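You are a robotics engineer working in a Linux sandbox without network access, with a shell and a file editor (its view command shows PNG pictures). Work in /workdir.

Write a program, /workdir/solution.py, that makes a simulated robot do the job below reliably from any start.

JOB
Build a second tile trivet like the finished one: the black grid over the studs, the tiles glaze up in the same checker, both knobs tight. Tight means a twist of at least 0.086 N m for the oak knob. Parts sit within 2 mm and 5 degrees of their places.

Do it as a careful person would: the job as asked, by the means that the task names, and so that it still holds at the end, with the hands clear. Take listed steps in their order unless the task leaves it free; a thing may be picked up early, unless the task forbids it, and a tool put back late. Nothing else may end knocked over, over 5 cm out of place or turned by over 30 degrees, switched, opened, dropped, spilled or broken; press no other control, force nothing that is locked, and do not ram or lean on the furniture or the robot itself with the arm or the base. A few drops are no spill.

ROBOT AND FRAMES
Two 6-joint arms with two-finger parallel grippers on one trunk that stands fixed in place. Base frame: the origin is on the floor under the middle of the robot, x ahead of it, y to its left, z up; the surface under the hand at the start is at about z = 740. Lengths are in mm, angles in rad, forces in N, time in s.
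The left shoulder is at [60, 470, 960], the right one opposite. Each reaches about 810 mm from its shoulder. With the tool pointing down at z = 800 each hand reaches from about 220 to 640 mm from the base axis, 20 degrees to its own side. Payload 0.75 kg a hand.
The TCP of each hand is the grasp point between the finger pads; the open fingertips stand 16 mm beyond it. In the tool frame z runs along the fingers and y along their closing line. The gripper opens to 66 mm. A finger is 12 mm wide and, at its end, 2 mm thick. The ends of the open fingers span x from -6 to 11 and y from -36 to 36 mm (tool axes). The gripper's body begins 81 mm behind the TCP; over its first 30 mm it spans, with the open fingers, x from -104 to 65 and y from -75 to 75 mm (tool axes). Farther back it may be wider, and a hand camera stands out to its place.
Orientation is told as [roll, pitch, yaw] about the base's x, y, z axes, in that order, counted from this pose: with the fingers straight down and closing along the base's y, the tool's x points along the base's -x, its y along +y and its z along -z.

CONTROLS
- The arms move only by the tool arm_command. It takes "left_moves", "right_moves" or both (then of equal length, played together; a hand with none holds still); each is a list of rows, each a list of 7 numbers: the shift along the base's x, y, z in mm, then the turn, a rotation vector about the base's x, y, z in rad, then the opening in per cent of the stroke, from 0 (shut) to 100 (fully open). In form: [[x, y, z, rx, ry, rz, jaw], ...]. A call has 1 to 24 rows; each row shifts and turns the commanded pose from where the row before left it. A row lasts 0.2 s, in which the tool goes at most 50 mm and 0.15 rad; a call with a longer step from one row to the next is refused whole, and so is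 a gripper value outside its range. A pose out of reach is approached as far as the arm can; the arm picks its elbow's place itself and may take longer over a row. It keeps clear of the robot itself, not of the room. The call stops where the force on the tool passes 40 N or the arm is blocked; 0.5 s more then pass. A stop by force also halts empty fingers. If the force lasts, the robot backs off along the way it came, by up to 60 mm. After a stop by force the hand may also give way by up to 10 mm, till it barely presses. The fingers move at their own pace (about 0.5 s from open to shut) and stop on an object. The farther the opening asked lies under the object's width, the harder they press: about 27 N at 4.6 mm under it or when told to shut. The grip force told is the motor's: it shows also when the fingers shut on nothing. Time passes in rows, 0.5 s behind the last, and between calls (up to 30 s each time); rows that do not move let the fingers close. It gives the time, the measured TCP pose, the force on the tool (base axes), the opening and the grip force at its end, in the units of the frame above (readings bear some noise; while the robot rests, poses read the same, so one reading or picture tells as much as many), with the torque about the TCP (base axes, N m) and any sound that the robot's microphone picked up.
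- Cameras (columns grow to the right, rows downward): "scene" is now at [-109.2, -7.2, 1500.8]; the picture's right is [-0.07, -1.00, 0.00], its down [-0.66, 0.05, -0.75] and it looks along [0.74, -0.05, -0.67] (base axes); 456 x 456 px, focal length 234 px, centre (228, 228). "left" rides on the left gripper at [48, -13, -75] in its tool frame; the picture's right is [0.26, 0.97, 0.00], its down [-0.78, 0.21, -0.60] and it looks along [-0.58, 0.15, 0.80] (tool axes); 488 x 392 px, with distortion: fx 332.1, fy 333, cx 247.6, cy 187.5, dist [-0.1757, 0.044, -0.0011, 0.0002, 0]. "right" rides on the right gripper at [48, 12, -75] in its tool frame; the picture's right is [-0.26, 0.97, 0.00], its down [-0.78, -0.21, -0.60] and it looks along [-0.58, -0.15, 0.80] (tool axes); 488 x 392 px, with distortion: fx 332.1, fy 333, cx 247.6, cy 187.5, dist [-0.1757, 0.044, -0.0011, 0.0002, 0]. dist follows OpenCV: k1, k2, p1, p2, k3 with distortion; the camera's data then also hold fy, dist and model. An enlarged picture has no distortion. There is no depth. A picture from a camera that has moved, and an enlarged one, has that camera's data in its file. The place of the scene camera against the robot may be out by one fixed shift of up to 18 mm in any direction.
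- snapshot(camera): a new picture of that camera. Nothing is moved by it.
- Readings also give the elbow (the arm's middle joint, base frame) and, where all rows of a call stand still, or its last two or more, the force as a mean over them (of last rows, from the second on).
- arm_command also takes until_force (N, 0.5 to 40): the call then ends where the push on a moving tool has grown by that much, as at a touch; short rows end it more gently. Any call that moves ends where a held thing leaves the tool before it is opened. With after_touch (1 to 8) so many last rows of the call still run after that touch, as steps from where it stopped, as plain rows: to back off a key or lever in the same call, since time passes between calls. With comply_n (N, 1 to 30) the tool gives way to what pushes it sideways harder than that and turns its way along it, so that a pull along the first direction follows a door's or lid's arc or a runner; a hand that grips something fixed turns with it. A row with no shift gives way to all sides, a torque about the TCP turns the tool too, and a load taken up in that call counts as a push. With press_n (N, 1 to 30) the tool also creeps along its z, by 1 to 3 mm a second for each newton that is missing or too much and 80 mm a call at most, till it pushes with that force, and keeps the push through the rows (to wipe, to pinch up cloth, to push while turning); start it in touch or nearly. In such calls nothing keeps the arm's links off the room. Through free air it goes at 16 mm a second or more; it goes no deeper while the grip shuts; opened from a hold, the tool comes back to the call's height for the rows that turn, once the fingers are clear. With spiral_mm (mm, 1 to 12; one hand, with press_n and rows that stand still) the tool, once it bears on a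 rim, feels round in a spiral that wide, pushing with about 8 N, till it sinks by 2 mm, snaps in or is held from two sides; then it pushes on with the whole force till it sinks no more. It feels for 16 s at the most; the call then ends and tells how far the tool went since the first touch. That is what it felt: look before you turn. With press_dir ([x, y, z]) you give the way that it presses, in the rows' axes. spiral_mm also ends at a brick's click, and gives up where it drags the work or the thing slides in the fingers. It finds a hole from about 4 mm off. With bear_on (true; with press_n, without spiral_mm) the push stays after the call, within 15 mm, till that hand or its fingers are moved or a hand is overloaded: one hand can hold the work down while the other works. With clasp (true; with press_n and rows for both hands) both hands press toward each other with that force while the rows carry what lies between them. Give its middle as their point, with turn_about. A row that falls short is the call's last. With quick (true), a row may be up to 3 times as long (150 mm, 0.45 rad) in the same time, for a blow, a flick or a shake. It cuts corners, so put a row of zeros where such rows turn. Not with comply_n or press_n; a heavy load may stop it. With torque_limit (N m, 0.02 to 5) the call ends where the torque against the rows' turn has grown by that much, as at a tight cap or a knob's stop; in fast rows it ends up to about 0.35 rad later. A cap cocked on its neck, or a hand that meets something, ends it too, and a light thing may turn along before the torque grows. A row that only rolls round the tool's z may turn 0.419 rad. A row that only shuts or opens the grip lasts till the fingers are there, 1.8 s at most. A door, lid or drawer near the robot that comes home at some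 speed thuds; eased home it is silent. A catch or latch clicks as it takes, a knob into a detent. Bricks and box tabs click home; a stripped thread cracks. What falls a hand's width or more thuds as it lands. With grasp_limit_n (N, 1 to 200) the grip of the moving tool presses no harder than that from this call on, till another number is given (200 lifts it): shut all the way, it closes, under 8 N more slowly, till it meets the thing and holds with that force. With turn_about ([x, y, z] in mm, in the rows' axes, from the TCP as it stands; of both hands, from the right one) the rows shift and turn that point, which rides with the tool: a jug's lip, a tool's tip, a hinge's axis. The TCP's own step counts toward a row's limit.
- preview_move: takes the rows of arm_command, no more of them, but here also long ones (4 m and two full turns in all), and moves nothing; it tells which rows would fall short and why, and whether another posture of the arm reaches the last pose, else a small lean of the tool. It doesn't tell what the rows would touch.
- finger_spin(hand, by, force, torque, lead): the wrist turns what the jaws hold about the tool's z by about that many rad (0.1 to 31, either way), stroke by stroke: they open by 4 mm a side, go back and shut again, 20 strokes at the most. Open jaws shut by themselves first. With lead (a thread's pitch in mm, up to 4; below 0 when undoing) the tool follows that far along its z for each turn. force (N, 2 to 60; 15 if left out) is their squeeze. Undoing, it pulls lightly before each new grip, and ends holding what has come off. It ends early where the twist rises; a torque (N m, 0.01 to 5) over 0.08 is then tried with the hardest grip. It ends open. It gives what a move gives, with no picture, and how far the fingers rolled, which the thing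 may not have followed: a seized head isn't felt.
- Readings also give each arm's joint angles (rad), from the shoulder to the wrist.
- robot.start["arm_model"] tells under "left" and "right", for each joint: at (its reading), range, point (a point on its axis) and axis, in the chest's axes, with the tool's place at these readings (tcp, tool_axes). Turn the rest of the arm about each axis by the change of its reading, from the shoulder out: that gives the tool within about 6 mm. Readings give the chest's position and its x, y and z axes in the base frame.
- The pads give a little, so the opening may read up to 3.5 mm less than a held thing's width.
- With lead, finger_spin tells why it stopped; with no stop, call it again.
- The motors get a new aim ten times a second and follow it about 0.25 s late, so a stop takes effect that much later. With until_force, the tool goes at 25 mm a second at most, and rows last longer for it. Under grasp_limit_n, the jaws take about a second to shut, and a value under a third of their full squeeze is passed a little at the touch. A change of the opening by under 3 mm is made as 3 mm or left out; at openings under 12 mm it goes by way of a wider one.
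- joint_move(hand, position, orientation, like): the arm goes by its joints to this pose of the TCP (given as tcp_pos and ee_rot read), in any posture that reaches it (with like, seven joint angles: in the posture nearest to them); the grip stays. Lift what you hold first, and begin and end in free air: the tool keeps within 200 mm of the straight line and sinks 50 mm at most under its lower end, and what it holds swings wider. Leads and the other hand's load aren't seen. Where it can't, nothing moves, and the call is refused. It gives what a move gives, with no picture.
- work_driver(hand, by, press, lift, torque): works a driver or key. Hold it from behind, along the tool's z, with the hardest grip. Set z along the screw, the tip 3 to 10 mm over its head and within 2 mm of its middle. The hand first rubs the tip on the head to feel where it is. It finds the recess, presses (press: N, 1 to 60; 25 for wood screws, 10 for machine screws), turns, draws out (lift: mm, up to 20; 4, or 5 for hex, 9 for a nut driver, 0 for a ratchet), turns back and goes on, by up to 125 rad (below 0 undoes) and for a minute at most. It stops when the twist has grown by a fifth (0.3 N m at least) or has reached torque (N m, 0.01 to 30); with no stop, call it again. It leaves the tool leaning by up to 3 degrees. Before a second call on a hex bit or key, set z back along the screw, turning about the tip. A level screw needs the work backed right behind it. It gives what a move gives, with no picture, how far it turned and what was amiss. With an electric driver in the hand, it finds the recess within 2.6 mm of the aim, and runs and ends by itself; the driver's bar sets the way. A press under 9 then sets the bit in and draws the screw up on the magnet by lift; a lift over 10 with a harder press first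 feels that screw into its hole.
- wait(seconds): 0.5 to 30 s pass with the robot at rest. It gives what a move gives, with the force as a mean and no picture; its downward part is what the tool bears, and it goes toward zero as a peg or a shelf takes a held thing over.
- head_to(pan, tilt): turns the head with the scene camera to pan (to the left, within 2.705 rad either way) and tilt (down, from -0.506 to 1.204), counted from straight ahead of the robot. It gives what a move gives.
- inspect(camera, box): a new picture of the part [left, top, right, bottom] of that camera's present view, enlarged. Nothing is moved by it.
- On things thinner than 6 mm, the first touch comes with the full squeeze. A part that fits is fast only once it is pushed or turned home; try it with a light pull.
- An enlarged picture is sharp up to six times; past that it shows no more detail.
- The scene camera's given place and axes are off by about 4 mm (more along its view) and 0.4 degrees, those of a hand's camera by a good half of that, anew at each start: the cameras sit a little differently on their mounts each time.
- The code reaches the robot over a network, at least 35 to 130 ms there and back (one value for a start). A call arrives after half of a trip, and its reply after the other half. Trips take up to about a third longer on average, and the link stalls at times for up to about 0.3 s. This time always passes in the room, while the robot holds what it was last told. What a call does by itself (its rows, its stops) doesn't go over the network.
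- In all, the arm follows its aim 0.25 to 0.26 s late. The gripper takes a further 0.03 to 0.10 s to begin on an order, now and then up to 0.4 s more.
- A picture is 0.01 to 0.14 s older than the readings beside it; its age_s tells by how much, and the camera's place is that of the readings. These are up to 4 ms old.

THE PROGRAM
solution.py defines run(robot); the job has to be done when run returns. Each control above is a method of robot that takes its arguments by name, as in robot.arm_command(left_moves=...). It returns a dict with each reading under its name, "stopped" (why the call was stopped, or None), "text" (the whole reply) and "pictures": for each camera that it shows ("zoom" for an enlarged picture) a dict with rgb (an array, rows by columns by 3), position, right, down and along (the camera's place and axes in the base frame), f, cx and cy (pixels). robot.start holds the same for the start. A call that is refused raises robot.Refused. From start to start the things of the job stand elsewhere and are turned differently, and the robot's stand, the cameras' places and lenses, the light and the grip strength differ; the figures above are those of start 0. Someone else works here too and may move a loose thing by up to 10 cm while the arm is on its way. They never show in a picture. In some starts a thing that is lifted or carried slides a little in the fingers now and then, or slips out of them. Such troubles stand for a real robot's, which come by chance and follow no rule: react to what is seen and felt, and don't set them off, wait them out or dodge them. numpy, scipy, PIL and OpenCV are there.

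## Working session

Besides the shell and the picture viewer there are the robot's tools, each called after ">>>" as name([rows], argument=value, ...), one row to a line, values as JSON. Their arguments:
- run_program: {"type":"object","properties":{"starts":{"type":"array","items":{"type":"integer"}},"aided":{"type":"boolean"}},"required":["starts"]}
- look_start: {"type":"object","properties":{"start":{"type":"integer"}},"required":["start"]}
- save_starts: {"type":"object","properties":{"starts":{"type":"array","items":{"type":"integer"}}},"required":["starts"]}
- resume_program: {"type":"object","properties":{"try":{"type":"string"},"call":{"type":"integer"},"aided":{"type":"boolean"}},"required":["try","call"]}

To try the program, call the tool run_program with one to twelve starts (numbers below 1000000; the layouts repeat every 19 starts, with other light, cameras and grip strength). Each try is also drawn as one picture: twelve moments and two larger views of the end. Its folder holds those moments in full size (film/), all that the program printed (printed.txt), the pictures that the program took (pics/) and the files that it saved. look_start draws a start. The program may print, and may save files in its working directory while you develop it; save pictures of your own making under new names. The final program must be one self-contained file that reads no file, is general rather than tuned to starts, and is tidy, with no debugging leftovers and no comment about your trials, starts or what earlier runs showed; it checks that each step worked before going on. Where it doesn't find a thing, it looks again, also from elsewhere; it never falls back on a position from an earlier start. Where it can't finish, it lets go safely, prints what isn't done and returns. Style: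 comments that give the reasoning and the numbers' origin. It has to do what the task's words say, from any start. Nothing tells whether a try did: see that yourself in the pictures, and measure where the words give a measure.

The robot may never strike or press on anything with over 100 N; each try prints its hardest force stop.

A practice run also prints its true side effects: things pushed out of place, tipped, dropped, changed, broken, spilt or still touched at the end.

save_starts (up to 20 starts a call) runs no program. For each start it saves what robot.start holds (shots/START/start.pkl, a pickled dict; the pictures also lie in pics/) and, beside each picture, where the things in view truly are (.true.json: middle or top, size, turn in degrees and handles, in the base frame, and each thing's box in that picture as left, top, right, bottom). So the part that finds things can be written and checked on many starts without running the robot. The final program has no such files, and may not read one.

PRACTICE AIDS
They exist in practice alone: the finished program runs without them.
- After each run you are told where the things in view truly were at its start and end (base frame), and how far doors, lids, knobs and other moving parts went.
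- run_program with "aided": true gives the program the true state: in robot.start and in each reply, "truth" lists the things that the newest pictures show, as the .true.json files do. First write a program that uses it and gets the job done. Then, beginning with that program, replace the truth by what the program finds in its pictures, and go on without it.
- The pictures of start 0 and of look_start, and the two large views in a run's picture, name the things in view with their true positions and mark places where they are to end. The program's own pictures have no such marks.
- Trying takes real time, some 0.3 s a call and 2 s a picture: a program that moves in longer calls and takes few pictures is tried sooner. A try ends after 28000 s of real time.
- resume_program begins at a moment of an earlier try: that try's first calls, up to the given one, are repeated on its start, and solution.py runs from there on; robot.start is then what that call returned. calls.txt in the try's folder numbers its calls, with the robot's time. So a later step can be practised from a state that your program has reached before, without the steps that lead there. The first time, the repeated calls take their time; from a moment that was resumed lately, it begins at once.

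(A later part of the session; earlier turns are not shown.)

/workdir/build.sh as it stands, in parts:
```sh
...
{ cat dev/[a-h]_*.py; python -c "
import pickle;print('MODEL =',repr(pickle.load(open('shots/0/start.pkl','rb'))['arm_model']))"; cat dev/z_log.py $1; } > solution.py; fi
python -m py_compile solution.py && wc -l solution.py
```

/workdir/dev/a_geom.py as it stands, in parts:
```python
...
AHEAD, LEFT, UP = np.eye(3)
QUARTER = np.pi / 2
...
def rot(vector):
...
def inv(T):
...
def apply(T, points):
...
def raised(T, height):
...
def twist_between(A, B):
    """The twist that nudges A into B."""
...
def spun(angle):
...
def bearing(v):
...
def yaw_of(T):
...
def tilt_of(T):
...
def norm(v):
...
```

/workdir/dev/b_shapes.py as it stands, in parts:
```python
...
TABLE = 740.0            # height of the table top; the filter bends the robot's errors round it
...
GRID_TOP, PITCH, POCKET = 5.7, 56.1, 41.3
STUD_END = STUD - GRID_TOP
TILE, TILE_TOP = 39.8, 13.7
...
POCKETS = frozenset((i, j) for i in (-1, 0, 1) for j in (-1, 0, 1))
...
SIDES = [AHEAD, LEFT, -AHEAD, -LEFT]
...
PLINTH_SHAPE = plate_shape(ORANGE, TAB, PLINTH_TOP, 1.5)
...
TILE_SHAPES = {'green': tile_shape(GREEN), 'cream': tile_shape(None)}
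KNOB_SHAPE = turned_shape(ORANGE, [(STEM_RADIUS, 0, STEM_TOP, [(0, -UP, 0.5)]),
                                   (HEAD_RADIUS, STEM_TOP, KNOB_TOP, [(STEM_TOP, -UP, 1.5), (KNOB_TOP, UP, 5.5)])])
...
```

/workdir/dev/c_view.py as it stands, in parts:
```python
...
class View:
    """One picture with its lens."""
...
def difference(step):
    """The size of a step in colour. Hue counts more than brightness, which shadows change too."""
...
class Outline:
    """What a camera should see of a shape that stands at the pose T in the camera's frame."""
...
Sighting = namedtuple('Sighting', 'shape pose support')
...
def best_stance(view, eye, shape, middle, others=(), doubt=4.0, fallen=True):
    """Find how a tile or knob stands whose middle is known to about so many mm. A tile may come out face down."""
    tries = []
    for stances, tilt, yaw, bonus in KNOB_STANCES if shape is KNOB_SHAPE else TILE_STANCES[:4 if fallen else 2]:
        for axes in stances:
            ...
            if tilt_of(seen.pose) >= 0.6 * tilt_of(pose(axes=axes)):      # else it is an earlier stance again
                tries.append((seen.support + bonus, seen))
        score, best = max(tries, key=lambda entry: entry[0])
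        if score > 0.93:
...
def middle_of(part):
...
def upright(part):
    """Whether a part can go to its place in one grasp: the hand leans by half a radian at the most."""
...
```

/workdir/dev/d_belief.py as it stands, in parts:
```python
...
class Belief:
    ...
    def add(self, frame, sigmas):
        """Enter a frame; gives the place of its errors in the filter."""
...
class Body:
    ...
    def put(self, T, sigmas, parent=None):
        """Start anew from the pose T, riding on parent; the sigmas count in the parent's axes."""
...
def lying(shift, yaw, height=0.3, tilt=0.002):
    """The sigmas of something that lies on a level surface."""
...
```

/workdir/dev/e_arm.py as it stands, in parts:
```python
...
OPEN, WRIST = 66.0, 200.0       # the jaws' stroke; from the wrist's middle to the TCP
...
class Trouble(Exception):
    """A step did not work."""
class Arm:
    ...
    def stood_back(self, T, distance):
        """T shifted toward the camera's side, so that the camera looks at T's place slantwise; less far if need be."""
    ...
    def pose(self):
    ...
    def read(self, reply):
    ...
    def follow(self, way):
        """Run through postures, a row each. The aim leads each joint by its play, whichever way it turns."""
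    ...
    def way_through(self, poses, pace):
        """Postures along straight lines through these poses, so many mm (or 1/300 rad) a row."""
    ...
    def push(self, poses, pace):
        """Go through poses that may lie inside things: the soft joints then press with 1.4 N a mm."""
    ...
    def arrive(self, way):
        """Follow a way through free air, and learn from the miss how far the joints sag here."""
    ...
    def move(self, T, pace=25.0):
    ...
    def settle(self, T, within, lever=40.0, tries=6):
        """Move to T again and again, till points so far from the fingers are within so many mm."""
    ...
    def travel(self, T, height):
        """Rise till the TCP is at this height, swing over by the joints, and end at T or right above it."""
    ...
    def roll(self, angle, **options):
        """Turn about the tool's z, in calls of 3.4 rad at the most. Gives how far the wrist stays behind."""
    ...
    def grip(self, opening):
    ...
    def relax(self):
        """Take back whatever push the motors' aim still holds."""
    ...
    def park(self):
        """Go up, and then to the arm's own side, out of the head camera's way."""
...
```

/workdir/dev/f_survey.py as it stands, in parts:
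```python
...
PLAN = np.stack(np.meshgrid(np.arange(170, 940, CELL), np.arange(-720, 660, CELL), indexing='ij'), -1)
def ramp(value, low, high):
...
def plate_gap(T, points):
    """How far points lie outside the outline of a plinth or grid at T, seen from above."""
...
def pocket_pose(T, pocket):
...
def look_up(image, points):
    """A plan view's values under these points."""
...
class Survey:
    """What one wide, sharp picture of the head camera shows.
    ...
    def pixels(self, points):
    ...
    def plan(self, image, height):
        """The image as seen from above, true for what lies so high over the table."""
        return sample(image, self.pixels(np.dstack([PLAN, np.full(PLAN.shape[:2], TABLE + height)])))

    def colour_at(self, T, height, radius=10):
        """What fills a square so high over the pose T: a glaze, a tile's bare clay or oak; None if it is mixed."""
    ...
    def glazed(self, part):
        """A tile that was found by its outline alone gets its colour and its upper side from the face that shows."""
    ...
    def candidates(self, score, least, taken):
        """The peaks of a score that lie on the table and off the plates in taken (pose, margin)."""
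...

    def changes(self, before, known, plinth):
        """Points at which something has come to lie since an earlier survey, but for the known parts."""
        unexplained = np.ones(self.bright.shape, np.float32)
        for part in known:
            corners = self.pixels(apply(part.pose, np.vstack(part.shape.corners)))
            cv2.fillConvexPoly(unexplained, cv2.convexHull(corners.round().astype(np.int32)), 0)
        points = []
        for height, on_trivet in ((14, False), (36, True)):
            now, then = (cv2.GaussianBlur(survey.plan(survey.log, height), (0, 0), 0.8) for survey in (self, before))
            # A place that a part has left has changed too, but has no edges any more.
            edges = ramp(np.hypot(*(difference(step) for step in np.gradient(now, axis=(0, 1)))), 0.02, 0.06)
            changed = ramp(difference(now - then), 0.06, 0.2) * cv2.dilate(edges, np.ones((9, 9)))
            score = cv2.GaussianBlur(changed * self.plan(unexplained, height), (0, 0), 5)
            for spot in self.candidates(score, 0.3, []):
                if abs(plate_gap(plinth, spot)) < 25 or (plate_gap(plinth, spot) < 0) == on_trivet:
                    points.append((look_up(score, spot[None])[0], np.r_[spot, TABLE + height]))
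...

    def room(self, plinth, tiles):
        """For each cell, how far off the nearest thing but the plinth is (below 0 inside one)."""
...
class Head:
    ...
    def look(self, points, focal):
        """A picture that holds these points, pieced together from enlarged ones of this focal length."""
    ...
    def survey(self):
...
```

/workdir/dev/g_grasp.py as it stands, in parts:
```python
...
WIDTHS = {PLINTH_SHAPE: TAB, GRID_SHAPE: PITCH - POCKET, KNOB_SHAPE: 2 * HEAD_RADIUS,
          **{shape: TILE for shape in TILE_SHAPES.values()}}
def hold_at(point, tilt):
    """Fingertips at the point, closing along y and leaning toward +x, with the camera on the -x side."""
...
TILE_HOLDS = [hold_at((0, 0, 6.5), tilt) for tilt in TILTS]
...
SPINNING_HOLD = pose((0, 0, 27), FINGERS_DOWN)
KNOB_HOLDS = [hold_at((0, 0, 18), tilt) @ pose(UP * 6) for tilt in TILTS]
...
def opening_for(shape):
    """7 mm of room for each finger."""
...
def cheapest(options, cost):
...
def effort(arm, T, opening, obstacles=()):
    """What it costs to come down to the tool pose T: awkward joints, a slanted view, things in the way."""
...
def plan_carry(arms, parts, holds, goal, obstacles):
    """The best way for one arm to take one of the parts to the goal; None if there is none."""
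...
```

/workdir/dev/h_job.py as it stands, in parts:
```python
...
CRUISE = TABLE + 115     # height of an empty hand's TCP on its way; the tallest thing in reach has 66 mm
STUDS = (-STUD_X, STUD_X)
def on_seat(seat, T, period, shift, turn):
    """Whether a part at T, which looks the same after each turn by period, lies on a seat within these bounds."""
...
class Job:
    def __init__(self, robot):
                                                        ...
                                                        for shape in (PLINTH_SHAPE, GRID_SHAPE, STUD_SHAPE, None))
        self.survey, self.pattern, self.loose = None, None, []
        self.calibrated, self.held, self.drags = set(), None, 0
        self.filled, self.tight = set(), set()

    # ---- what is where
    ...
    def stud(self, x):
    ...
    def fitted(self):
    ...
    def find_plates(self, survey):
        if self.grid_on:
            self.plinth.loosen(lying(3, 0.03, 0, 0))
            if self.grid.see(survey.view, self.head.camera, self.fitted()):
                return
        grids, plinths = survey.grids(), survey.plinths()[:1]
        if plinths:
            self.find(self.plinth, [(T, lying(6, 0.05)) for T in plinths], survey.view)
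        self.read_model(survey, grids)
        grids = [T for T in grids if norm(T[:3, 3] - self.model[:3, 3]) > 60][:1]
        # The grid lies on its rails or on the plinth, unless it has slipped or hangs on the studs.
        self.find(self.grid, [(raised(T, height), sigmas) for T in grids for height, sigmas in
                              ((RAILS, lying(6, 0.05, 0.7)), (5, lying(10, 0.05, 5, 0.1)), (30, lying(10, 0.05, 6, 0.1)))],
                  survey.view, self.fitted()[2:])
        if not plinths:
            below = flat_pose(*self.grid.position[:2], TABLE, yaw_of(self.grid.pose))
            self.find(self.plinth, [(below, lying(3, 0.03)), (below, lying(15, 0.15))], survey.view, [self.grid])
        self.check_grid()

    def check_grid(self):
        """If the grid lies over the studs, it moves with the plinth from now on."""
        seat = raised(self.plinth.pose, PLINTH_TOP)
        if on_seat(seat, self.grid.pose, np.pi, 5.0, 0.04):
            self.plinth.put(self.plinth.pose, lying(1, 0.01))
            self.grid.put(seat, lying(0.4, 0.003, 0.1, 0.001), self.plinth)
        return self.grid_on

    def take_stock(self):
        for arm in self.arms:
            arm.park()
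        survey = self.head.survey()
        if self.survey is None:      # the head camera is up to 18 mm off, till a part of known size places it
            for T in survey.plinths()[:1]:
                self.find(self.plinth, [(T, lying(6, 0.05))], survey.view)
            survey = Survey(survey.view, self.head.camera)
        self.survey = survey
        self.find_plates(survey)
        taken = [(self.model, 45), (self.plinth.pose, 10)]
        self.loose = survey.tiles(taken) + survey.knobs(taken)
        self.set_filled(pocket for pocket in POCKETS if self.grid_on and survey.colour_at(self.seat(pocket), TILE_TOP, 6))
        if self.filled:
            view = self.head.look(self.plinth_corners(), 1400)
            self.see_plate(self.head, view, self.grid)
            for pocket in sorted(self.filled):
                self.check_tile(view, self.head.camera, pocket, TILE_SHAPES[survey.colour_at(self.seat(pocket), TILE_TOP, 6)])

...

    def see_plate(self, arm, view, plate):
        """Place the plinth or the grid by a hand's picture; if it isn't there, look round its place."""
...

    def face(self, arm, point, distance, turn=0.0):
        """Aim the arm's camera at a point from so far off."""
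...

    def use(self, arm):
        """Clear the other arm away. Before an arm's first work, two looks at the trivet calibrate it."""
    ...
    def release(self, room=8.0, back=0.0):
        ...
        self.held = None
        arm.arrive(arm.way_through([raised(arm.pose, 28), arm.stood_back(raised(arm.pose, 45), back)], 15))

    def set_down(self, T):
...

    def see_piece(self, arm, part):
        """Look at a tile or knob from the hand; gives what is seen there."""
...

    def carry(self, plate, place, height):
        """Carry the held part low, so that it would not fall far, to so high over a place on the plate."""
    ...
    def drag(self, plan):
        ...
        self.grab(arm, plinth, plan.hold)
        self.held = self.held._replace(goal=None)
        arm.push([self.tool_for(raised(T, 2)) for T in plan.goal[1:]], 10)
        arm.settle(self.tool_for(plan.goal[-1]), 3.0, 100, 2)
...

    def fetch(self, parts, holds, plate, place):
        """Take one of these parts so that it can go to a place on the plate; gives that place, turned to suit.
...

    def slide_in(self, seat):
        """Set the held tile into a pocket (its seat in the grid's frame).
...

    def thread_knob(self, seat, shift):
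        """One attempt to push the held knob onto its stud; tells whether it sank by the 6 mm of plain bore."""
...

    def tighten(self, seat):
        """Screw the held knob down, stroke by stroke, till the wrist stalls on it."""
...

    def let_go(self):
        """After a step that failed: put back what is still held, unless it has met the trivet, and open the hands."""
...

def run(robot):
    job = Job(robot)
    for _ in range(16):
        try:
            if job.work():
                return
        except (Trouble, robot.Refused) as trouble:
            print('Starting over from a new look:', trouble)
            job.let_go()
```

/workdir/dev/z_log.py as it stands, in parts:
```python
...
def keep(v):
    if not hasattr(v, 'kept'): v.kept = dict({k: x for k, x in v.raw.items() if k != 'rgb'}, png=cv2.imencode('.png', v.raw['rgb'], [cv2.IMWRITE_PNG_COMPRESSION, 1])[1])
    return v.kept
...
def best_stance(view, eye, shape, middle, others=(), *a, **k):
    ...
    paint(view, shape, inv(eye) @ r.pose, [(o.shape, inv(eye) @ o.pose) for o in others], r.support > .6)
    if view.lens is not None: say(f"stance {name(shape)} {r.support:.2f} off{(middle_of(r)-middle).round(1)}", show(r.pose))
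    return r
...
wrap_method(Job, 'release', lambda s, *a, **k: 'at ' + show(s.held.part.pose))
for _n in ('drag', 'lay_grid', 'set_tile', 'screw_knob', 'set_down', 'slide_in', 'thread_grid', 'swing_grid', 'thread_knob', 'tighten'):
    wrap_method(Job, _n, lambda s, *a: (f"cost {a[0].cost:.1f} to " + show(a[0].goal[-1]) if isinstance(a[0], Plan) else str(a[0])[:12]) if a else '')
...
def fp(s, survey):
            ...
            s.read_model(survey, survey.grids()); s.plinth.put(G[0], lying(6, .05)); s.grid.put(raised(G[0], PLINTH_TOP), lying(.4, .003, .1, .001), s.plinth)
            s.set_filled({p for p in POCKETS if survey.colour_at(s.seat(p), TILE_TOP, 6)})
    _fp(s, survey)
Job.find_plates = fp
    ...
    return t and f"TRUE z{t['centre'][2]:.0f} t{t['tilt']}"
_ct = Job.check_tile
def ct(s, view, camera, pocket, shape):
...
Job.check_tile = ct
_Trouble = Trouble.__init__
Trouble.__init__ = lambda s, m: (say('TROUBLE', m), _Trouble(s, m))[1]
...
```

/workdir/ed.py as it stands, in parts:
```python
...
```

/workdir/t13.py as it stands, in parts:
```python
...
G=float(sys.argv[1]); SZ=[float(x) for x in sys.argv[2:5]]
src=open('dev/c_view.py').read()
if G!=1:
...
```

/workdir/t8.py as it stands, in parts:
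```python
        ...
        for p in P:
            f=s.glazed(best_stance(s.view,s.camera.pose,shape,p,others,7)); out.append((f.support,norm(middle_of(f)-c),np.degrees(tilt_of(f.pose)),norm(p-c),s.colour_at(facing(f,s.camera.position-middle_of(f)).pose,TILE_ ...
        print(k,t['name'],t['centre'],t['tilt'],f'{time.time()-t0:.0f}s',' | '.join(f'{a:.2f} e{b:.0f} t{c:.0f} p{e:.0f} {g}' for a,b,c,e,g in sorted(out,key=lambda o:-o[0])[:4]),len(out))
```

View /workdir/v/a.png

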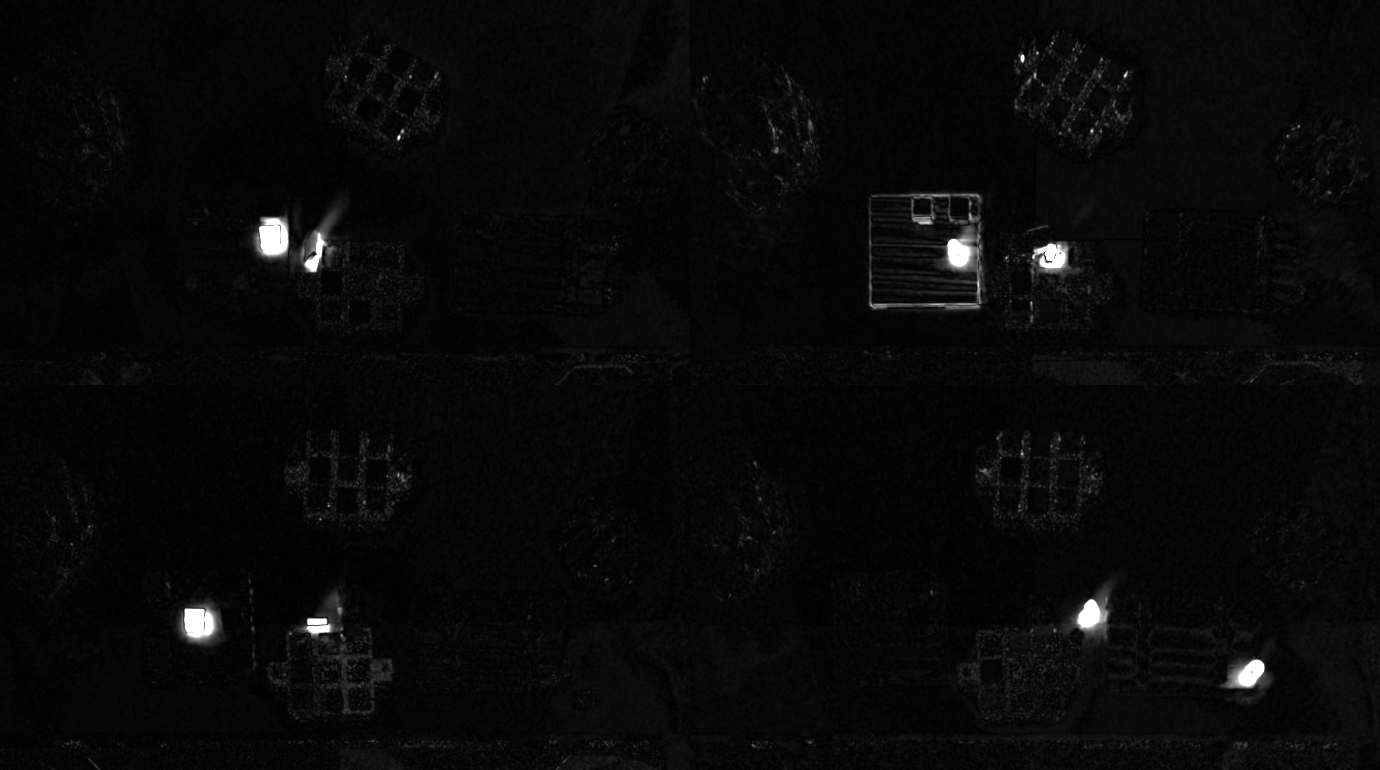

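```bash
cd /workdir && python - <<'E'
from ed import *
between('f_survey.py',"    def changes(self","    def room(self",'''    def changes(self, before, known, plinth):
        """Points at which a part has come to lie, or has gone, since an earlier survey; but for the known parts."""
        unexplained = np.ones(self.bright.shape, np.float32)
        for part in known:
            corners = self.pixels(apply(part.pose, np.vstack(part.shape.corners)))
            cv2.fillConvexPoly(unexplained, cv2.convexHull(corners.round().astype(np.int32)), 0)
        # A part's middle lies about 14 mm over the table, or 36 mm if it is on the trivet.
        height = 14 + 22 * ramp(plate_gap(plinth, PLAN), 10, -10)
        now, then = (cv2.GaussianBlur(survey.plan(survey.log, height), (0, 0), 1.0) for survey in (self, before))
        # Grain and soft shadows stay under 0.15.
        score = cv2.GaussianBlur(ramp(difference(now - then), 0.12, 0.3) * self.plan(unexplained, height), (0, 0), 6)
        tops = score * (score == cv2.dilate(score, np.ones((9, 9))))
        return [np.r_[spot, TABLE + look_up(height, spot[None])] for spot in self.candidates(tops, 0.25, [])]

''')
sub('f_survey.py',"np.dstack([PLAN, np.full(PLAN.shape[:2], TABLE + height)])","np.dstack([PLAN, np.zeros(PLAN.shape[:2]) + TABLE + height])")
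sub('c_view.py',"""                tries.append((seen.support + bonus, seen))
""","""                # A pose that is mostly sunk into other things can be borne out by a few edges of theirs.
                shown = len(Outline(view, shape, inv(eye) @ seen.pose, blockers).pixels)
                share = shown / max(1, len(Outline(view, shape, inv(eye) @ seen.pose, []).pixels))
                seen = seen._replace(support=seen.support - max(0.0, 0.7 - share))
                tries.append((seen.support + bonus, seen))
""")
sub('c_view.py',"""    tries = []
    for stances, tilt""","""    tries, blockers = [], [(other.shape, inv(eye) @ other.pose) for other in others]
    for stances, tilt""")

sub('h_job.py',"""        self.survey, self.pattern, self.loose = None, None, []
        self.calibrated, self.held, self.drags = set(), None, 0
        self.filled, self.tight = set(), set()
""","""        self.survey, self.complete = None, None      # the latest survey, and the latest that showed all parts
        self.pattern, self.model = None, None        # each pocket's colour, and the finished trivet's pose
        self.loose, self.doubted = [], []            # the parts still to be built in, and where a grasp failed
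        self.calibrated, self.held, self.drags = set(), None, 0
        self.bare, self.filled, self.tight = set(), set(), set()      # pockets whose floor shows; pockets done; studs done
""")
between('h_job.py',"        self.set_filled(pocket for pocket in POCKETS if self.grid_on","    def see_plate(",'''        if self.grid_on:
            self.check_pockets(survey)
        if sum(self.sure(part) for part in self.loose) == len(POCKETS - self.filled) + len(STUDS) - len(self.tight):
            self.complete = survey

    def plinth_corners(self):
        return apply(self.plinth.pose, np.vstack(PLINTH_SHAPE.corners) * (1.2, 1.2, 2))

    def check_tile(self, view, camera, pocket):
        """Whether a tile lies flat in this pocket, and the support for that."""
        seat = self.seat(pocket)
        seen = try_pose(view, camera.pose, TILE_SHAPES[self.pattern[pocket]], seat, lying(2.5, 0.04, 1.5, 0.08), self.around(seat))
        # A seated tile is seen within 1.4 mm and 0.06 rad; one edge left on the pocket's wall tilts it by 0.14 rad.
        return seen.support > 0.7 and on_seat(seat, seen.pose, QUARTER, 2.2, 0.07), seen.support

    def check_pockets(self, survey):
        """See which pockets hold the right tile. Where something lies over one, it counts as it did before."""
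        shown = {pocket: survey.colour_at(self.seat(pocket), TILE_TOP, 6) for pocket in POCKETS}
        if set(shown.values()) != {'oak'}:
            view = self.head.look(self.plinth_corners(), 1400)
            self.set_filled(self.filled)
            self.see_plate(self.head, view, self.grid)
            for pocket in sorted(POCKETS):
                seated, support = self.check_tile(view, self.head.camera, pocket)
                if seated and shown[pocket] == self.pattern[pocket]:
                    self.set_filled(self.filled | {pocket})
                elif (support > 0.85 and not seated) or (support < 0.5 and shown[pocket] == 'oak'):
                    self.set_filled(self.filled - {pocket})
        self.bare = {pocket for pocket in POCKETS - self.filled if shown[pocket] == 'oak'}

    def sure(self, part):
        """Whether the head's word for a loose part will do. Specks on the table can pass for cream up to 0.75."""
        return (part.support > (0.66 if part.shape is TILE_SHAPES['green'] else 0.8) and tilt_of(part.pose) < 0.1
                and all(norm(middle_of(part) - point) > 20 for point in self.doubted))

    def gather(self, shapes, count):
        """Make sure of so many loose parts of these shapes; for the rest, a hand looks at the likely places."""
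        parts = [part for part in self.loose if part.shape in shapes]
        found = [part for part in parts if self.sure(part)][:count]
        self.loose = [part for part in self.loose if part.shape not in shapes] + found
        points = [middle_of(part) for part in parts if not self.sure(part)]
        if len(found) < count:
            points += self.survey.changes(self.complete or self.survey, self.fitted()[2:] + self.loose, self.plinth.pose)
        # A part that slipped lies near where it was held last. If no look from above shows it, one from aside may.
        points.sort(key=lambda point: norm(point - self.piece.position))
        for turn, point in [(turn, point) for turn in (0.0, 1.0) for point in points[:8]]:
            if len(found) < count and all(norm(point - middle_of(part)) > 20 for part in found):
                arm = cheapest(self.arms, lambda arm: norm(point - arm.pivots[1]))[1]
                self.use(arm)
                self.face(arm, point, 200, turn, steep=True)
                known = self.fitted() + self.loose
                seen = best_stance(arm.look(), arm.camera.pose, shapes[0], point, known, doubt=8)
                if seen.support > 0.72 and all(norm(middle_of(seen) - middle_of(part)) > 11 for part in known[2:]):
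                    found.append(self.survey.glazed(seen))
                    self.loose.append(found[-1])
        return found

''')
between('h_job.py',"    def face(self","    def use(self",'''    def face(self, arm, point, distance, turn, steep=False):
        """Aim the arm's camera at a point from so far off. With the fingers down, it looks 36 degrees aslant."""
        def vantage(yaw, tilt):
            T = spun(bearing(point - arm.pivots[1]) + yaw) @ hold_at((0, 0, 0), tilt)
            return pose(T[:3, 3] + point - apply(T @ arm.mount, UP * distance), T[:3, :3])

        options = [vantage(yaw, tilt) for yaw in (turn, -turn) for tilt in (-0.4, -0.2, 0.0, 0.2, 0.4)]
        arm.jaw = OPEN
        arm.travel(cheapest(options, lambda T: effort(arm, T, OPEN) - 2 * steep * T[2, 0])[1], CRUISE)

''')
between('h_job.py',"    def see_piece(","    def carry(",'''    def approach(self, plan):
        """Go over the part of a plan and look at it from the hand; gives what is seen there."""
        arm, part = plan.arm, plan.part
        self.use(arm)
        arm.jaw = opening_for(part.shape)
        # From straight above, a part shows no sides and lies at the picture's rim; so the hand stands back.
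        arm.travel(arm.stood_back(raised(part.pose @ plan.hold, 70), 35), CRUISE)
        seen = best_stance(arm.look(), arm.camera.pose, part.shape, middle_of(part), self.around(part.pose))
        if seen.support < 0.6 or not upright(seen):
            self.doubted.append(middle_of(part))
            raise Trouble('a part is not where it was')
        self.loose = [other for other in self.loose if norm(middle_of(other) - middle_of(part)) > 12] + [seen]
        return seen

    def take(self, plan):
        """Grip the tile or knob of a plan."""
        arm, part, piece = plan.arm, plan.part, self.piece
        self.use(arm)
        arm.jaw = opening_for(part.shape)
        self.loose = [other for other in self.loose if norm(middle_of(other) - middle_of(part)) > 1]
        piece.shape = part.shape
        piece.put(part.pose, lying(3, 0.04, 2, 0.004 if tilt_of(part.pose) < 0.03 else 0.04))
        way = twist_between(arm.pose, part.pose @ plan.hold)
        if norm(way[:2]) > 60 or norm(way[3:]) > 0.3:
            arm.travel(raised(part.pose @ plan.hold, 70), CRUISE)
        # The last look is from just over the part, in case it has been moved in the meantime.
        arm.move(raised(part.pose @ plan.hold, 26), 15)
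        self.doubted.append(middle_of(part))
        if not piece.see(arm.look(), arm.camera, self.around(part.pose)):
            raise Trouble('a part is not where it was')
        self.grab(arm, piece, plan.hold)
        self.doubted.pop()

    def set_aside(self, part):
        """Take a part that has fallen, and stand it on bare table, as near to upright as one grasp can."""
        plinth = self.plinth.pose
        tiles = [other for other in self.loose if other.shape is not KNOB_SHAPE]
        room = np.minimum.reduce([self.survey.room(plinth, tiles), plate_gap(plinth, PLAN), PLAN[..., 0] - self.survey.edge])
        plan = plan_turn(self.arms, part, np.float32(room), self.fitted() + self.loose)
        if plan is None:
            raise Trouble('a part lies where no hand gets at it')
        self.take(plan)
        arm = plan.arm
        arm.move(raised(arm.pose, max(25, TABLE + 80 - middle_of(part)[2])), 10)
        T = self.tool_for(raised(plan.goal, 55))
        arm.travel(T, T[2, 3])
        self.see_held(arm.look())
        self.set_down(plan.goal)

''')
between('h_job.py',"    def fetch(self","    def slide_in(",'''    def plan_fetch(self, parts, holds, goal):
        """Where no arm reaches both a part and its goal, the other arm hands it on by setting it down on a tile."""
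        shape, obstacles = parts[0].shape, self.fitted() + self.loose
        plan = plan_carry(self.arms, parts, holds, goal, obstacles)
        if plan is not None and plan.cost < 3.5:
            return plan
        tops = [raised(self.seat(pocket), TILE_TOP) for pocket in self.filled]
        relays = [(plan_carry([giver], parts, KNOB_HOLDS if shape is KNOB_SHAPE else holds, top, obstacles),
                   plan_carry([taker], [Sighting(shape, top, 1)], holds, goal, []))
                  for top in tops for giver, taker in (self.arms, self.arms[::-1])]
        cost, relay = cheapest(relays, lambda pair: pair[0].cost + pair[1].cost if all(pair) else np.inf)
        return relay[0] if cost < (plan.cost if plan else np.inf) else plan

    def fetch(self, parts, holds, plate, place):
        """Take one of these parts so that it can go to a place on the plate; gives that place, turned to suit."""
        def plan_for(parts):
            plan = self.plan_fetch(parts, holds, plate.pose @ place)
            if plan is None:
                raise Trouble('a part is out of reach')
            return plan

        for _ in range(3):
            plan = plan_for([self.approach(plan_for(parts))])
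            goal = inv(plate.pose) @ plan.goal
            self.take(plan)
            plan.arm.move(raised(plan.arm.pose, 30), 10)
            if norm(goal[:3, 3] - place[:3, 3]) < 6:
                return goal
            self.carry(plate, goal, 35)
            self.set_down(plate.pose @ goal)
            parts = [Sighting(self.piece.shape, self.piece.pose, 1)]
            self.loose += parts
        raise Trouble('a part could not be handed on')

    def fill_pockets(self):
        """Clear away the topmost tile that has fallen astray; if there is none, set tile after tile."""
        tiles = self.gather([TILE_SHAPES['cream'], TILE_SHAPES['green']], len(POCKETS - self.filled))
        # On its board, a tile's middle is 16 mm over the table.
        strays = [tile for tile in tiles if not upright(tile) or middle_of(tile)[2] > TABLE + 25
                  or plate_gap(self.plinth.pose, middle_of(tile)) < 15]
        if strays:
            return self.set_aside(max(strays, key=lambda tile: middle_of(tile)[2]))
        while self.filled != POCKETS:
            self.set_tile(*self.next_tile())

    def next_tile(self):
        """Which pocket to fill next, and the tiles to choose from."""
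        for pocket in sorted(self.bare, key=lambda pocket: norm(self.seat(pocket)[:3, 3] - self.arms[0].pivots[1])):
            parts = [part for part in self.loose if part.shape is TILE_SHAPES[self.pattern[pocket]]]
            if parts and self.plan_fetch(parts, TILE_HOLDS, self.seat(pocket)):
                return pocket, parts
        raise Trouble('no tile for a free pocket is in view and in reach')

''')
between('h_job.py',"        self.held = self.held._replace(goal=None)\n        arm.push([stage(5","    def thread_knob(",'''        way = arm.way_through([stage(5, GRID_TOP + 0.5), stage(3, 0, 0.06), stage(1, -3, 0)], 2)
        self.held = self.held._replace(goal=None)
        arm.follow(way)
        self.touched()

    def set_tile(self, pocket, parts):
        seat = self.fetch(parts, TILE_HOLDS, self.grid, pocket_pose(np.eye(4), pocket))
        arm = self.held.arm
        self.carry(self.grid, seat, 40)
        self.slide_in(seat)
        self.release(back=70)
        self.bare.remove(pocket)
        self.set_filled(self.filled | {pocket})
        view = arm.look()
        self.see_plate(arm, view, self.grid)
        if not self.check_tile(view, arm.camera, pocket)[0]:
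            self.set_filled(self.filled - {pocket})
            raise Trouble('a tile does not lie flat in its pocket')

''')
between('h_job.py',"    def tighten(self","    def let_go(",'''    def regrip(self, T):
        """Open, roll back, and shut on the knob at T again. A few mm off, the fingers find its middle by themselves."""
        arm = self.held.arm
        arm.grip(opening_for(KNOB_SHAPE) - 3)
        arm.roll(-1.6 - arm.wrist)
        goal = T @ SPINNING_HOLD
        goal = pose(goal[:3, 3], rot(UP * (yaw_of(arm.pose) - yaw_of(goal))) @ goal[:3, :3])
        miss = twist_between(arm.pose, goal)
        if norm(miss[:3]) > 3.5 or norm(miss[3:]) > 0.07:
            arm.settle(goal, 1.5, 0, 2)
            arm.relax()
        arm.grip(0)
        if abs(arm.width - WIDTHS[KNOB_SHAPE]) > 5:
            raise Trouble('a knob has come off its stud')

    def tighten(self, x):
        """Screw the held knob down, stroke by stroke, till the wrist stalls on it."""
        arm, turned = self.held.arm, 0.0
        self.held = self.held._replace(goal=None)
        height = (inv(self.stud(x)) @ self.piece.pose)[2, 3].clip(0, STUD_END - 6)
        arm.relax()
        askew = twist_between(self.piece.local, inv(SPINNING_HOLD))
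        if norm(askew[:2]) > 3 or norm(askew[3:5]) > 0.07:       # it has slid in the fingers
            self.regrip(raised(self.stud(x), height))
        for _ in range(24):      # the thread has a pitch of 1 mm and takes about 35 rad, or 11 strokes
            stroke = min(3.3, 2.8 - arm.wrist)
            short = arm.roll(stroke, torque_limit=0.12)
            # The wrist lags by 0.02 rad at the most when it runs free; each 0.015 rad more is 0.1 N m.
            if short > 0.04 and arm.roll(0.1) > 0.035:
                return
            turned += stroke - short
            self.regrip(raised(self.stud(x), max(0.0, height - turned / (2 * np.pi))))
        raise Trouble('a knob does not get tight')

    def put_on(self, knobs, x):
        """Fetch one of the knobs and push it onto the stud at x."""
        seat = self.fetch(knobs, [SPINNING_HOLD], self.plinth, inv(self.plinth.pose) @ self.stud(x))
        view = self.carry(self.plinth, seat, 45)
        # The grid has play on the studs, so the stud itself has to be seen.
        self.pin.put(self.stud(x), np.full(6, 1e-3), self.plinth)
        self.pin.see(view, self.held.arm.camera, [self.piece])
        if not any(self.thread_knob(seat, 1.5 * shift) for shift in [0 * UP] + SIDES):
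            raise Trouble('a knob does not go onto its stud')

    def screw_knob(self):
        """Finish a knob that is on its stud already, or else screw on the next; one that has fallen is stood up first."""
        studs = [x for x in STUDS if x not in self.tight]
        knobs = self.gather([KNOB_SHAPE], len(studs))
        standing = [knob for knob in knobs if tilt_of(knob.pose) < 0.2]
        begun = [(x, knob) for x in studs for knob in standing if norm(knob.pose[:2, 3] - self.stud(x)[:2, 3]) < 7]
        fallen = [knob for knob in knobs if tilt_of(knob.pose) >= 0.2]
        if begun:
            x, knob = begun[0]
            plan = plan_carry(self.arms, [knob], [SPINNING_HOLD], knob.pose, [])
            if plan is None:
                raise Trouble('a stud is out of reach')
            self.take(plan)
        elif fallen:
            return self.set_aside(fallen[0])
        elif standing:
            x = studs[0]
            self.put_on(standing, x)
        else:
            raise Trouble('a knob is not to be seen')
        arm = self.held.arm
        self.tighten(x)
        self.touched()
        self.release(14, back=50)
        view = arm.look()
        self.see_plate(arm, view, self.grid)
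        seen = try_pose(view, arm.camera.pose, KNOB_SHAPE, self.stud(x), lying(1.5, 0.01, 3, 0.01), self.around(self.stud(x)))
        if seen.support < 0.6 or (inv(self.stud(x)) @ seen.pose)[2, 3] > 3:
            raise Trouble('a knob is not down on the grid')
        self.tight.add(x)

    # ---- all of it

    def undone(self):
        """What is left to do, in words."""
        tiles, knobs = len(POCKETS - self.filled), len(STUDS) - len(self.tight)
        return ', '.join(words for words, left in (('the grid is not over the studs', not self.grid_on),
                                                   (f'{tiles} of the tiles not set', tiles),
                                                   (f'{knobs} of the knobs not tight', knobs)) if left)

    def work(self):
        """Look over the table and do the next stage of the job. Tells whether all was found done."""
        self.take_stock()
        if not self.grid_on:
            plan = self.plan_drag() if self.drags < 3 else None
            if plan:
                self.drags += 1
                self.drag(plan)
            else:
                self.lay_grid()
        elif self.filled != POCKETS:
            self.fill_pockets()
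        elif len(self.tight) < len(STUDS):
            self.screw_knob()
        else:
            return True
        return False

''')
between('h_job.py',"def run(robot):",None,'''def run(robot):
    job, history = Job(robot), []
    # It gives up once a dozen rounds have ended with the same things left to do.
    while history.count(job.undone()) < 12:
        try:
            if job.work():
                return
        except (Trouble, robot.Refused) as trouble:
            print('Starting over from a new look:', trouble)
            job.let_go()
        history.append(job.undone())
    for arm in job.arms:
        arm.park()
    print('Not done:', job.undone() or 'the last check of the trivet')
''')
sub('h_job.py',"""        arm.arrive(arm.way_through([raised(arm.pose, 28), arm.stood_back(raised(arm.pose, 45), back)], 15))
""","""        arm.arrive(arm.way_through([raised(arm.pose, 28), arm.stood_back(raised(arm.pose, 45), back)], 15))
""")
between('z_log.py',"_ct = Job.check_tile","_Trouble = ",'''_tp = try_pose
def try_pose(view, eye, shape, T, sigmas, others=()):
    LOG['tp'] = r = _tp(view, eye, shape, T, sigmas, others)
    if shape is KNOB_SHAPE and sigmas[0] == 1.5:
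        paint(view, shape, inv(eye) @ r.pose, [], True); say(f'knob check {r.support:.2f}', (inv(T) @ r.pose)[:3, 3], true_near(T[:3, 3], 'knob') or '')
    return r
_ct = Job.check_tile
def ct(s, view, camera, pocket):
    out = _ct(s, view, camera, pocket); seat = s.seat(pocket); r = LOG['tp']; l = inv(seat) @ r.pose
    paint(view, r.shape, inv(camera.pose) @ r.pose, [(o.shape, inv(camera.pose) @ o.pose) for o in s.around(seat)], out[0])
    say('check', 'head' if view.lens is None else 'hand', pocket, out[0], f"{r.support:.2f} xy{norm(l[:2,3]):.1f} z{l[2,3]:.1f} t{np.degrees(tilt_of(l)):.1f} y{np.degrees(yaw_of(l)):.1f}", true_near(seat[:3, 3], ' tile') or '')
    return out
Job.check_tile = ct
_pt = plan_turn
def plan_turn(*a):
    t = time.process_time(); p = _pt(*a)
    if p: say(f'turn cost {p.cost:.1f} {p.arm.side} lean {np.degrees(np.arcsin(-(p.part.pose@p.hold)[2,0])):.0f}>{np.degrees(np.arcsin(-(p.goal@p.hold)[2,0])):.0f}', show(p.part.pose), '->', show(p.goal), f'{time.process_time()-t:.0f}s')
    return p
wrap_method(Job, 'gather', lambda s, sh, n: n, lambda s, r, *a: ' '.join(f"{name(p.shape)[0]}{middle_of(p).round().astype(int)}t{np.degrees(tilt_of(p.pose)):.0f}" for p in r))
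''')
sub('z_log.py',"'set_tile', 'screw_knob',","'set_tile', 'screw_knob', 'set_aside', 'put_on',")
sub('z_log.py',"""            s.set_filled({p for p in POCKETS if survey.colour_at(s.seat(p), TILE_TOP, 6)})
""","""            s.set_filled({p for p in POCKETS if survey.colour_at(s.seat(p), TILE_TOP, 6) == s.pattern[p]})
            if 'REF' in globals():
                d = pickle.load(open(REF, 'rb'))[0]; s.complete = Survey(View(dict(d['pic'], rgb=cv2.imdecode(d['pic']['png'], 1))), s.head.camera)
""")
sub('z_log.py',"say(f\"stance {name(shape)} {r.support:.2f} off{(middle_of(r)-middle).round(1)}\", show(r.pose))","say(f\"stance {name(shape)} {r.support:.2f} off{(middle_of(r)-middle).round(1)}\", show(r.pose), true_near(middle_of(r), 'knob' if shape is KNOB_SHAPE else ' tile') or '')")
sub('z_log.py',"cv2.imencode('.png', v.raw['rgb'],","cv2.imencode('.png', np.clip(v.raw['rgb'], 0, 255).astype(np.uint8),")
E
sed -i 's/^\(\s*\)self.set_filled(self.filled)$//' dev/h_job.py && python - <<'E'
s=open('/workdir/dev/h_job.py').read(); s=s.replace("1400)\n\n            self.see_plate(self.head, view, self.grid)","1400)\n            self.see_plate(self.head, view, self.grid)"); open('/workdir/dev/h_job.py','w').write(s)
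E
sed -i 's/best_stance(s.view,s.camera.pose,shape,p,others,7)/Sighting(shape,pose(p),1)/; s/norm(p-c),s.colour_at.*$/norm(p-c),""))/' t8.py; python t8.py 027_start22 028_start4 | sed 's/1.00 e[0-9]* t[0-9]* //g'
echo "REF='/workdir/runs/028_start4/drops.pkl'" > dev/x_ref.py; ./build.sh dev/x_ref.py; tail -1 runs/028_start4/calls.txt; tail -1 runs/027_start22/calls.txt
```

```text
2 green tile [367.0, 189.0, 756.0] 0 0s p19  | p26  2
3 cream tile [457.0, 123.0, 756.0] 0 0s p29  | p24  2
4 cream tile [435.0, 41.0, 760.0] 60 0s p82  | p25  2
5 green tile [407.0, 6.0, 772.0] 0 0s p282  | p5  2
6 green tile [440.0, -35.0, 772.0] 0 0s p311  | p3  2
7 green tile [417.0, -2.0, 786.0] 0 0s p196  | p35  2
8 oak knob [425.0, 131.0, 765.0] 169 0s p701  | p13  2
9 oak knob [408.0, -60.0, 773.0] 72 0s p188  | p4  2
2 green tile [515.0, -40.0, 747.0] 180 0s p323  | p13  2
3 green tile [439.0, -47.0, 772.0] 0 0s p326  | p12  2
4 cream tile [457.0, 20.0, 760.0] 62 0s p240  | p9  2
7 green tile [417.0, -3.0, 766.0] 0 0s p336  | p12  2
8 oak knob [430.0, -115.0, 756.0] 0 0s p8  | p420  2
9 oak knob [487.0, -142.0, 753.0] 71 0s p7  | p343  2
2017 solution.py
363 586.4 s snapshot
373 554.4 s snapshot
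```

>>> resume_program(try="028_start4", call=363, aided=true)

```text
start 4: the program ran to its end; ended at 1581 s after 461 calls; force stops 0; side effects: none; picture: runs/029_start4/film.png
truly, at the start (base frame, mm): bare oak plinth middle [473.0, -17.0, 758.0], turned -38.0 degrees; black tile grid middle [433.0, -329.0, 764.0], turned -90.0 degrees; green tile middle [389.0, 334.0, 756.0], turned -92.0 degrees; cream tile middle [381.0, 186.0, 756.0], turned -169.0 degrees; green tile middle [392.0, 260.0, 756.0], turned -85.0 degrees; cream tile middle [470.0, 189.0, 756.0], turned -84.0 degrees; green tile middle [463.0, 337.0, 756.0], turned -89.0 degrees; cream tile middle [466.0, 263.0, 756.0], turned -91.0 degrees; green tile middle [540.0, 266.0, 756.0], turned -88.0 degrees; cream tile middle [543.0, 192.0, 756.0], turned -90.0 degrees; green tile middle [537.0, 340.0, 756.0], turned -86.0 degrees; oak knob middle [361.0, -461.0, 765.0], turned -90.0 degrees; oak knob middle [316.0, -521.0, 756.0], turned 115.0 degrees; tile board middle [466.0, 263.0, 744.0], turned -88.0 degrees; grid board middle [433.0, -329.0, 750.0], turned -90.0 degrees
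truly, at the end (base frame, mm): bare oak plinth middle [360.0, -4.0, 758.0], turned -88.0 degrees; black tile grid middle [361.0, -5.0, 762.0], turned 92.0 degrees; green tile middle [417.0, -3.0, 766.0], turned 2.0 degrees; cream tile middle [358.0, 51.0, 766.0], turned -177.0 degrees; green tile middle [515.0, -40.0, 747.0], turned 180.0 degrees; cream tile middle [470.0, 197.0, 756.0], turned -173.0 degrees; green tile middle [302.0, 49.0, 766.0], turned 92.0 degrees; cream tile middle [457.0, 20.0, 760.0], turned 92.0 degrees; green tile middle [439.0, -47.0, 772.0], turned -88.0 degrees; cream tile middle [540.0, 193.0, 756.0], turned 1.0 degrees; green tile middle [537.0, 340.0, 756.0], turned -86.0 degrees; oak knob middle [487.0, -142.0, 753.0], turned -137.0 degrees; oak knob middle [430.0, -115.0, 756.0], turned 28.0 degrees; grid board middle [433.0, -329.0, 750.0], turned -90.0 degrees; tile board middle [466.0, 263.0, 744.0], turned -88.0 degrees
Starting over from a new look: the fingers did not get hold of the part
Starting over from a new look: the fingers did not get hold of the part
Starting over from a new look: the fingers did not get hold of the part
Starting over from a new look: the fingers did not get hold of the part
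Starting over from a new look: the fingers did not get hold of the part
Starting over from a new look: a part is not where it was
Starting over from a new look: the fingers did not get hold of the part
Starting over from a new look: the fingers did not get hold of the part
Starting over from a new look: the fingers did not get hold of the part
Starting over from a new look: the fingers did not get hold of the part
Starting over from a new look: the fingers did not get hold of the part
Starting over from a new look: the fingers did not get hold of the part
Not done: 7 of the tiles not set, 2 of the knobs not tight
 458  1581 cpu 387
```

```bash
cd /workdir && . ./fn.sh; show 029_start4 0 60 170 | grep -v "check head"; ls runs/029_start4/d*.jpg | head -20 | xargs -n1 basename | tr '\n' ' '
```

```text
 2 590 take_stock 
 10 590 see grid 0.93 d13.6/0.4 [363.2 -1.3 760. ] yaw92.0 tilt0.0
 11 590 see grid 0.93 d0.1/0.1 [363.3 -1.7 760. ] yaw92.0 tilt0.1
 11 590 take_stock: edge 254.0 on True filled 2 loose c[477 202 745]0.99 c[549 199 744]0.98 g[546 346 746]0.97 g[457 -45 746]0.92 k[ 435 -112 737]0.94 k[ 479 -124 749]0.9
 11 590 gather 7
 12 616 travel: left miss[-1.5 -0.6 1.5] [-0.5 -0.1 -0.2] F[-4. 8. -0.]
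 13 616 see grid 0.95 d6.1/7.2 [359.1 -2.1 760. ] yaw92.3 tilt0.0
 14 619 travel: left miss[0.5 1.4 1.6] [0. 0.4 0.1] F[-6. 7. 1.]
 15 619 see grid 0.89 d0.3/0.2 [358.7 -2.1 760. ] yaw92.3 tilt0.1
 16 624 travel: left miss[ 0.9 -1. -0.8] [-0.8 -0.4 -0.2] F[-4. 10. 0.]
 17 624 stance cream 0.94 off[ 20.7 -21.4 0.3] [298.7 52.6 762. ] yaw1.8 tilt0.1 TRUE z766 t0
 18 626 travel: left miss[-1.1 0.9 -0.8] [ 0.5 -0.2 0.1] F[-5. 11. 1.]
 19 626 stance cream 0.76 off[14. 1.8 -0.1] [301.9 11.5 772.7] yaw-21.0 tilt62.2 TRUE z766 t0
 22 637 travel: right miss[-1.1 -1.6 3.1] [ 0.3 -0.1 0.1] F[-4. -8. -1.]
 23 637 see grid 0.88 d13.5/2.6 [356.8 -3.3 760. ] yaw92.2 tilt0.1
 24 641 travel: right miss[-1.6 -0.3 -0.2] [0.5 0.3 0.1] F[-6. -8. 2.]
 25 641 see grid 0.93 d1.6/0.3 [355.2 -4.3 760. ] yaw92.1 tilt0.1
 26 645 travel: right miss[1. 0.6 0.8] [ 0.4 -0.5 0.1] F[ -5. -12. 0.]
 27 645 stance cream 0.85 off[-8.1 16.7 -6.2] [288.6 -8. 765.5] yaw-75.0 tilt51.0 TRUE z766 t0
 31 657 travel: left miss[-1.9 0.9 -2.3] [ 0.2 -0. -0.1] F[-6. 8. 1.]
 32 657 stance cream 0.69 off[-28.6 5.7 14.8] [341.4 103.7 783.9] yaw2.4 tilt0.0 TRUE z766 t0
 33 662 travel: left miss[ 2.4 -0.6 1.4] [-0.6 -0.5 0.1] F[-4. 4. 0.]
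 34 662 stance cream 0.83 off[-11.3 -14.1 -1.9] [375.1 173.7 745.5] yaw-85.5 tilt15.6 TRUE z756 t0
 34 662 gather: c[477 202 752]t0 c[549 199 750]t0 g[546 346 753]t0 g[457 -45 753]t0 c[308 12 776]t62 c[288 -13 770]t51 c[375 172 752]t164
 34 662 set_aside Sighting(sha
 34 662 turn cost 7.3 left lean -12>44 [301.9 11.5 772.7] yaw-21.0 tilt62.2 -> [418. 506.7 742. ] yaw-90.0 tilt5.7 3s
 35 674 travel: left miss[-2. 0.8 -2.9] [ 0.7 0.4 -0.5] F[-6. 11. 2.]
 37 675 see cream 0.63 d13.5/5.8 [299.3 8.2 776.4] yaw-11.0 tilt58.4
 37 675 grab left cream tilt-8 q[0.93 0.75 1.28 0.36 1.12 0.82]
 41 680 settle: True miss[ 0.3 -1.1 -0.1] [-0. -0.2 0.3] F[ 0. 0. -5.]
 42 681 grip: 0 -> 0.0
 42 681 TROUBLE the fingers did not get hold of the part
 43 682 grip: 10 -> 10.0
 43 682 take_stock 
 53 685 see grid 0.93 d0.1/0.1 [360.2 -3.6 759.9] yaw92.0 tilt0.1
 54 685 see grid 0.93 d0.0/0.0 [360.2 -3.6 759.9] yaw92.0 tilt0.1
 54 685 take_stock: edge 252.0 on True filled 2 loose c[544 195 745]0.98 g[543 343 746]0.97 g[454 -48 746]0.95 c[472 199 747]0.94 k[ 476 -127 750]0.95 k[ 432 -114 737]0.9
 54 685 gather 7
 56 706 travel: left miss[-1.1 -0.3 -0.2] [ 0.1 0. -0. ] F[-5. 11. -0.]
 57 706 stance cream 0.75 off[ 2.7 -2.4 -0.1] [286.6 5.6 769. ] yaw2.8 tilt0.0 TRUE z766 t0
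 58 712 travel: left miss[ 1.4 1.2 -1.3] [ 0.2 -0.1 0.1] F[-6. 11. -0.]
 59 712 stance cream 0.66 off[18.2 8.3 15.2] [337.6 15.6 786.2] yaw-7.9 tilt43.1 TRUE z762 t0
d0010.jpg d0011.jpg d0013.jpg d0015.jpg d0017.jpg d0019.jpg d0023.jpg d0025.jpg d0027.jpg d0032.jpg d0034.jpg d0037.jpg d0053.jpg d0054.jpg d0057.jpg d0059.jpg d0064.jpg d0066.jpg d0072.jpg d0085.jpg 
```

```bash
cd /workdir && . ./fn.sh; show 029_start4 11 11 120 | grep "check head"; cd runs/029_start4; python ../../mont.py /workdir/v/a.png 3 0.9 d0017.jpg d0019.jpg d0027.jpg d0032.jpg d0034.jpg d0057.jpg
```

```text
 11 590 check head (-1, -1) False 0.43 xy9.5 z0.6 t8.0 y-0.6 TRUE z772 t0
 11 590 check head (-1, 0) False 1.00 xy4.5 z-0.8 t3.0 y-0.1 TRUE z762 t0
 11 590 check head (-1, 1) False 0.44 xy11.3 z2.4 t2.6 y-0.7 TRUE z762 t0
 11 590 check head (0, -1) True 0.99 xy0.5 z-0.4 t0.8 y0.1 TRUE z766 t0
 11 590 check head (0, 0) False 0.80 xy6.8 z-1.4 t11.1 y-0.6 TRUE z762 t0
 11 590 check head (0, 1) False 0.97 xy3.9 z-0.5 t3.3 y0.1 TRUE z766 t0
 11 590 check head (1, -1) False 0.42 xy4.8 z-0.1 t4.7 y-2.1 TRUE z760 t62
 11 590 check head (1, 0) True 1.00 xy0.6 z0.0 t0.5 y0.4 TRUE z766 t0
 11 590 check head (1, 1) True 1.00 xy0.5 z-0.3 t1.0 y-0.4 TRUE z766 t0
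```

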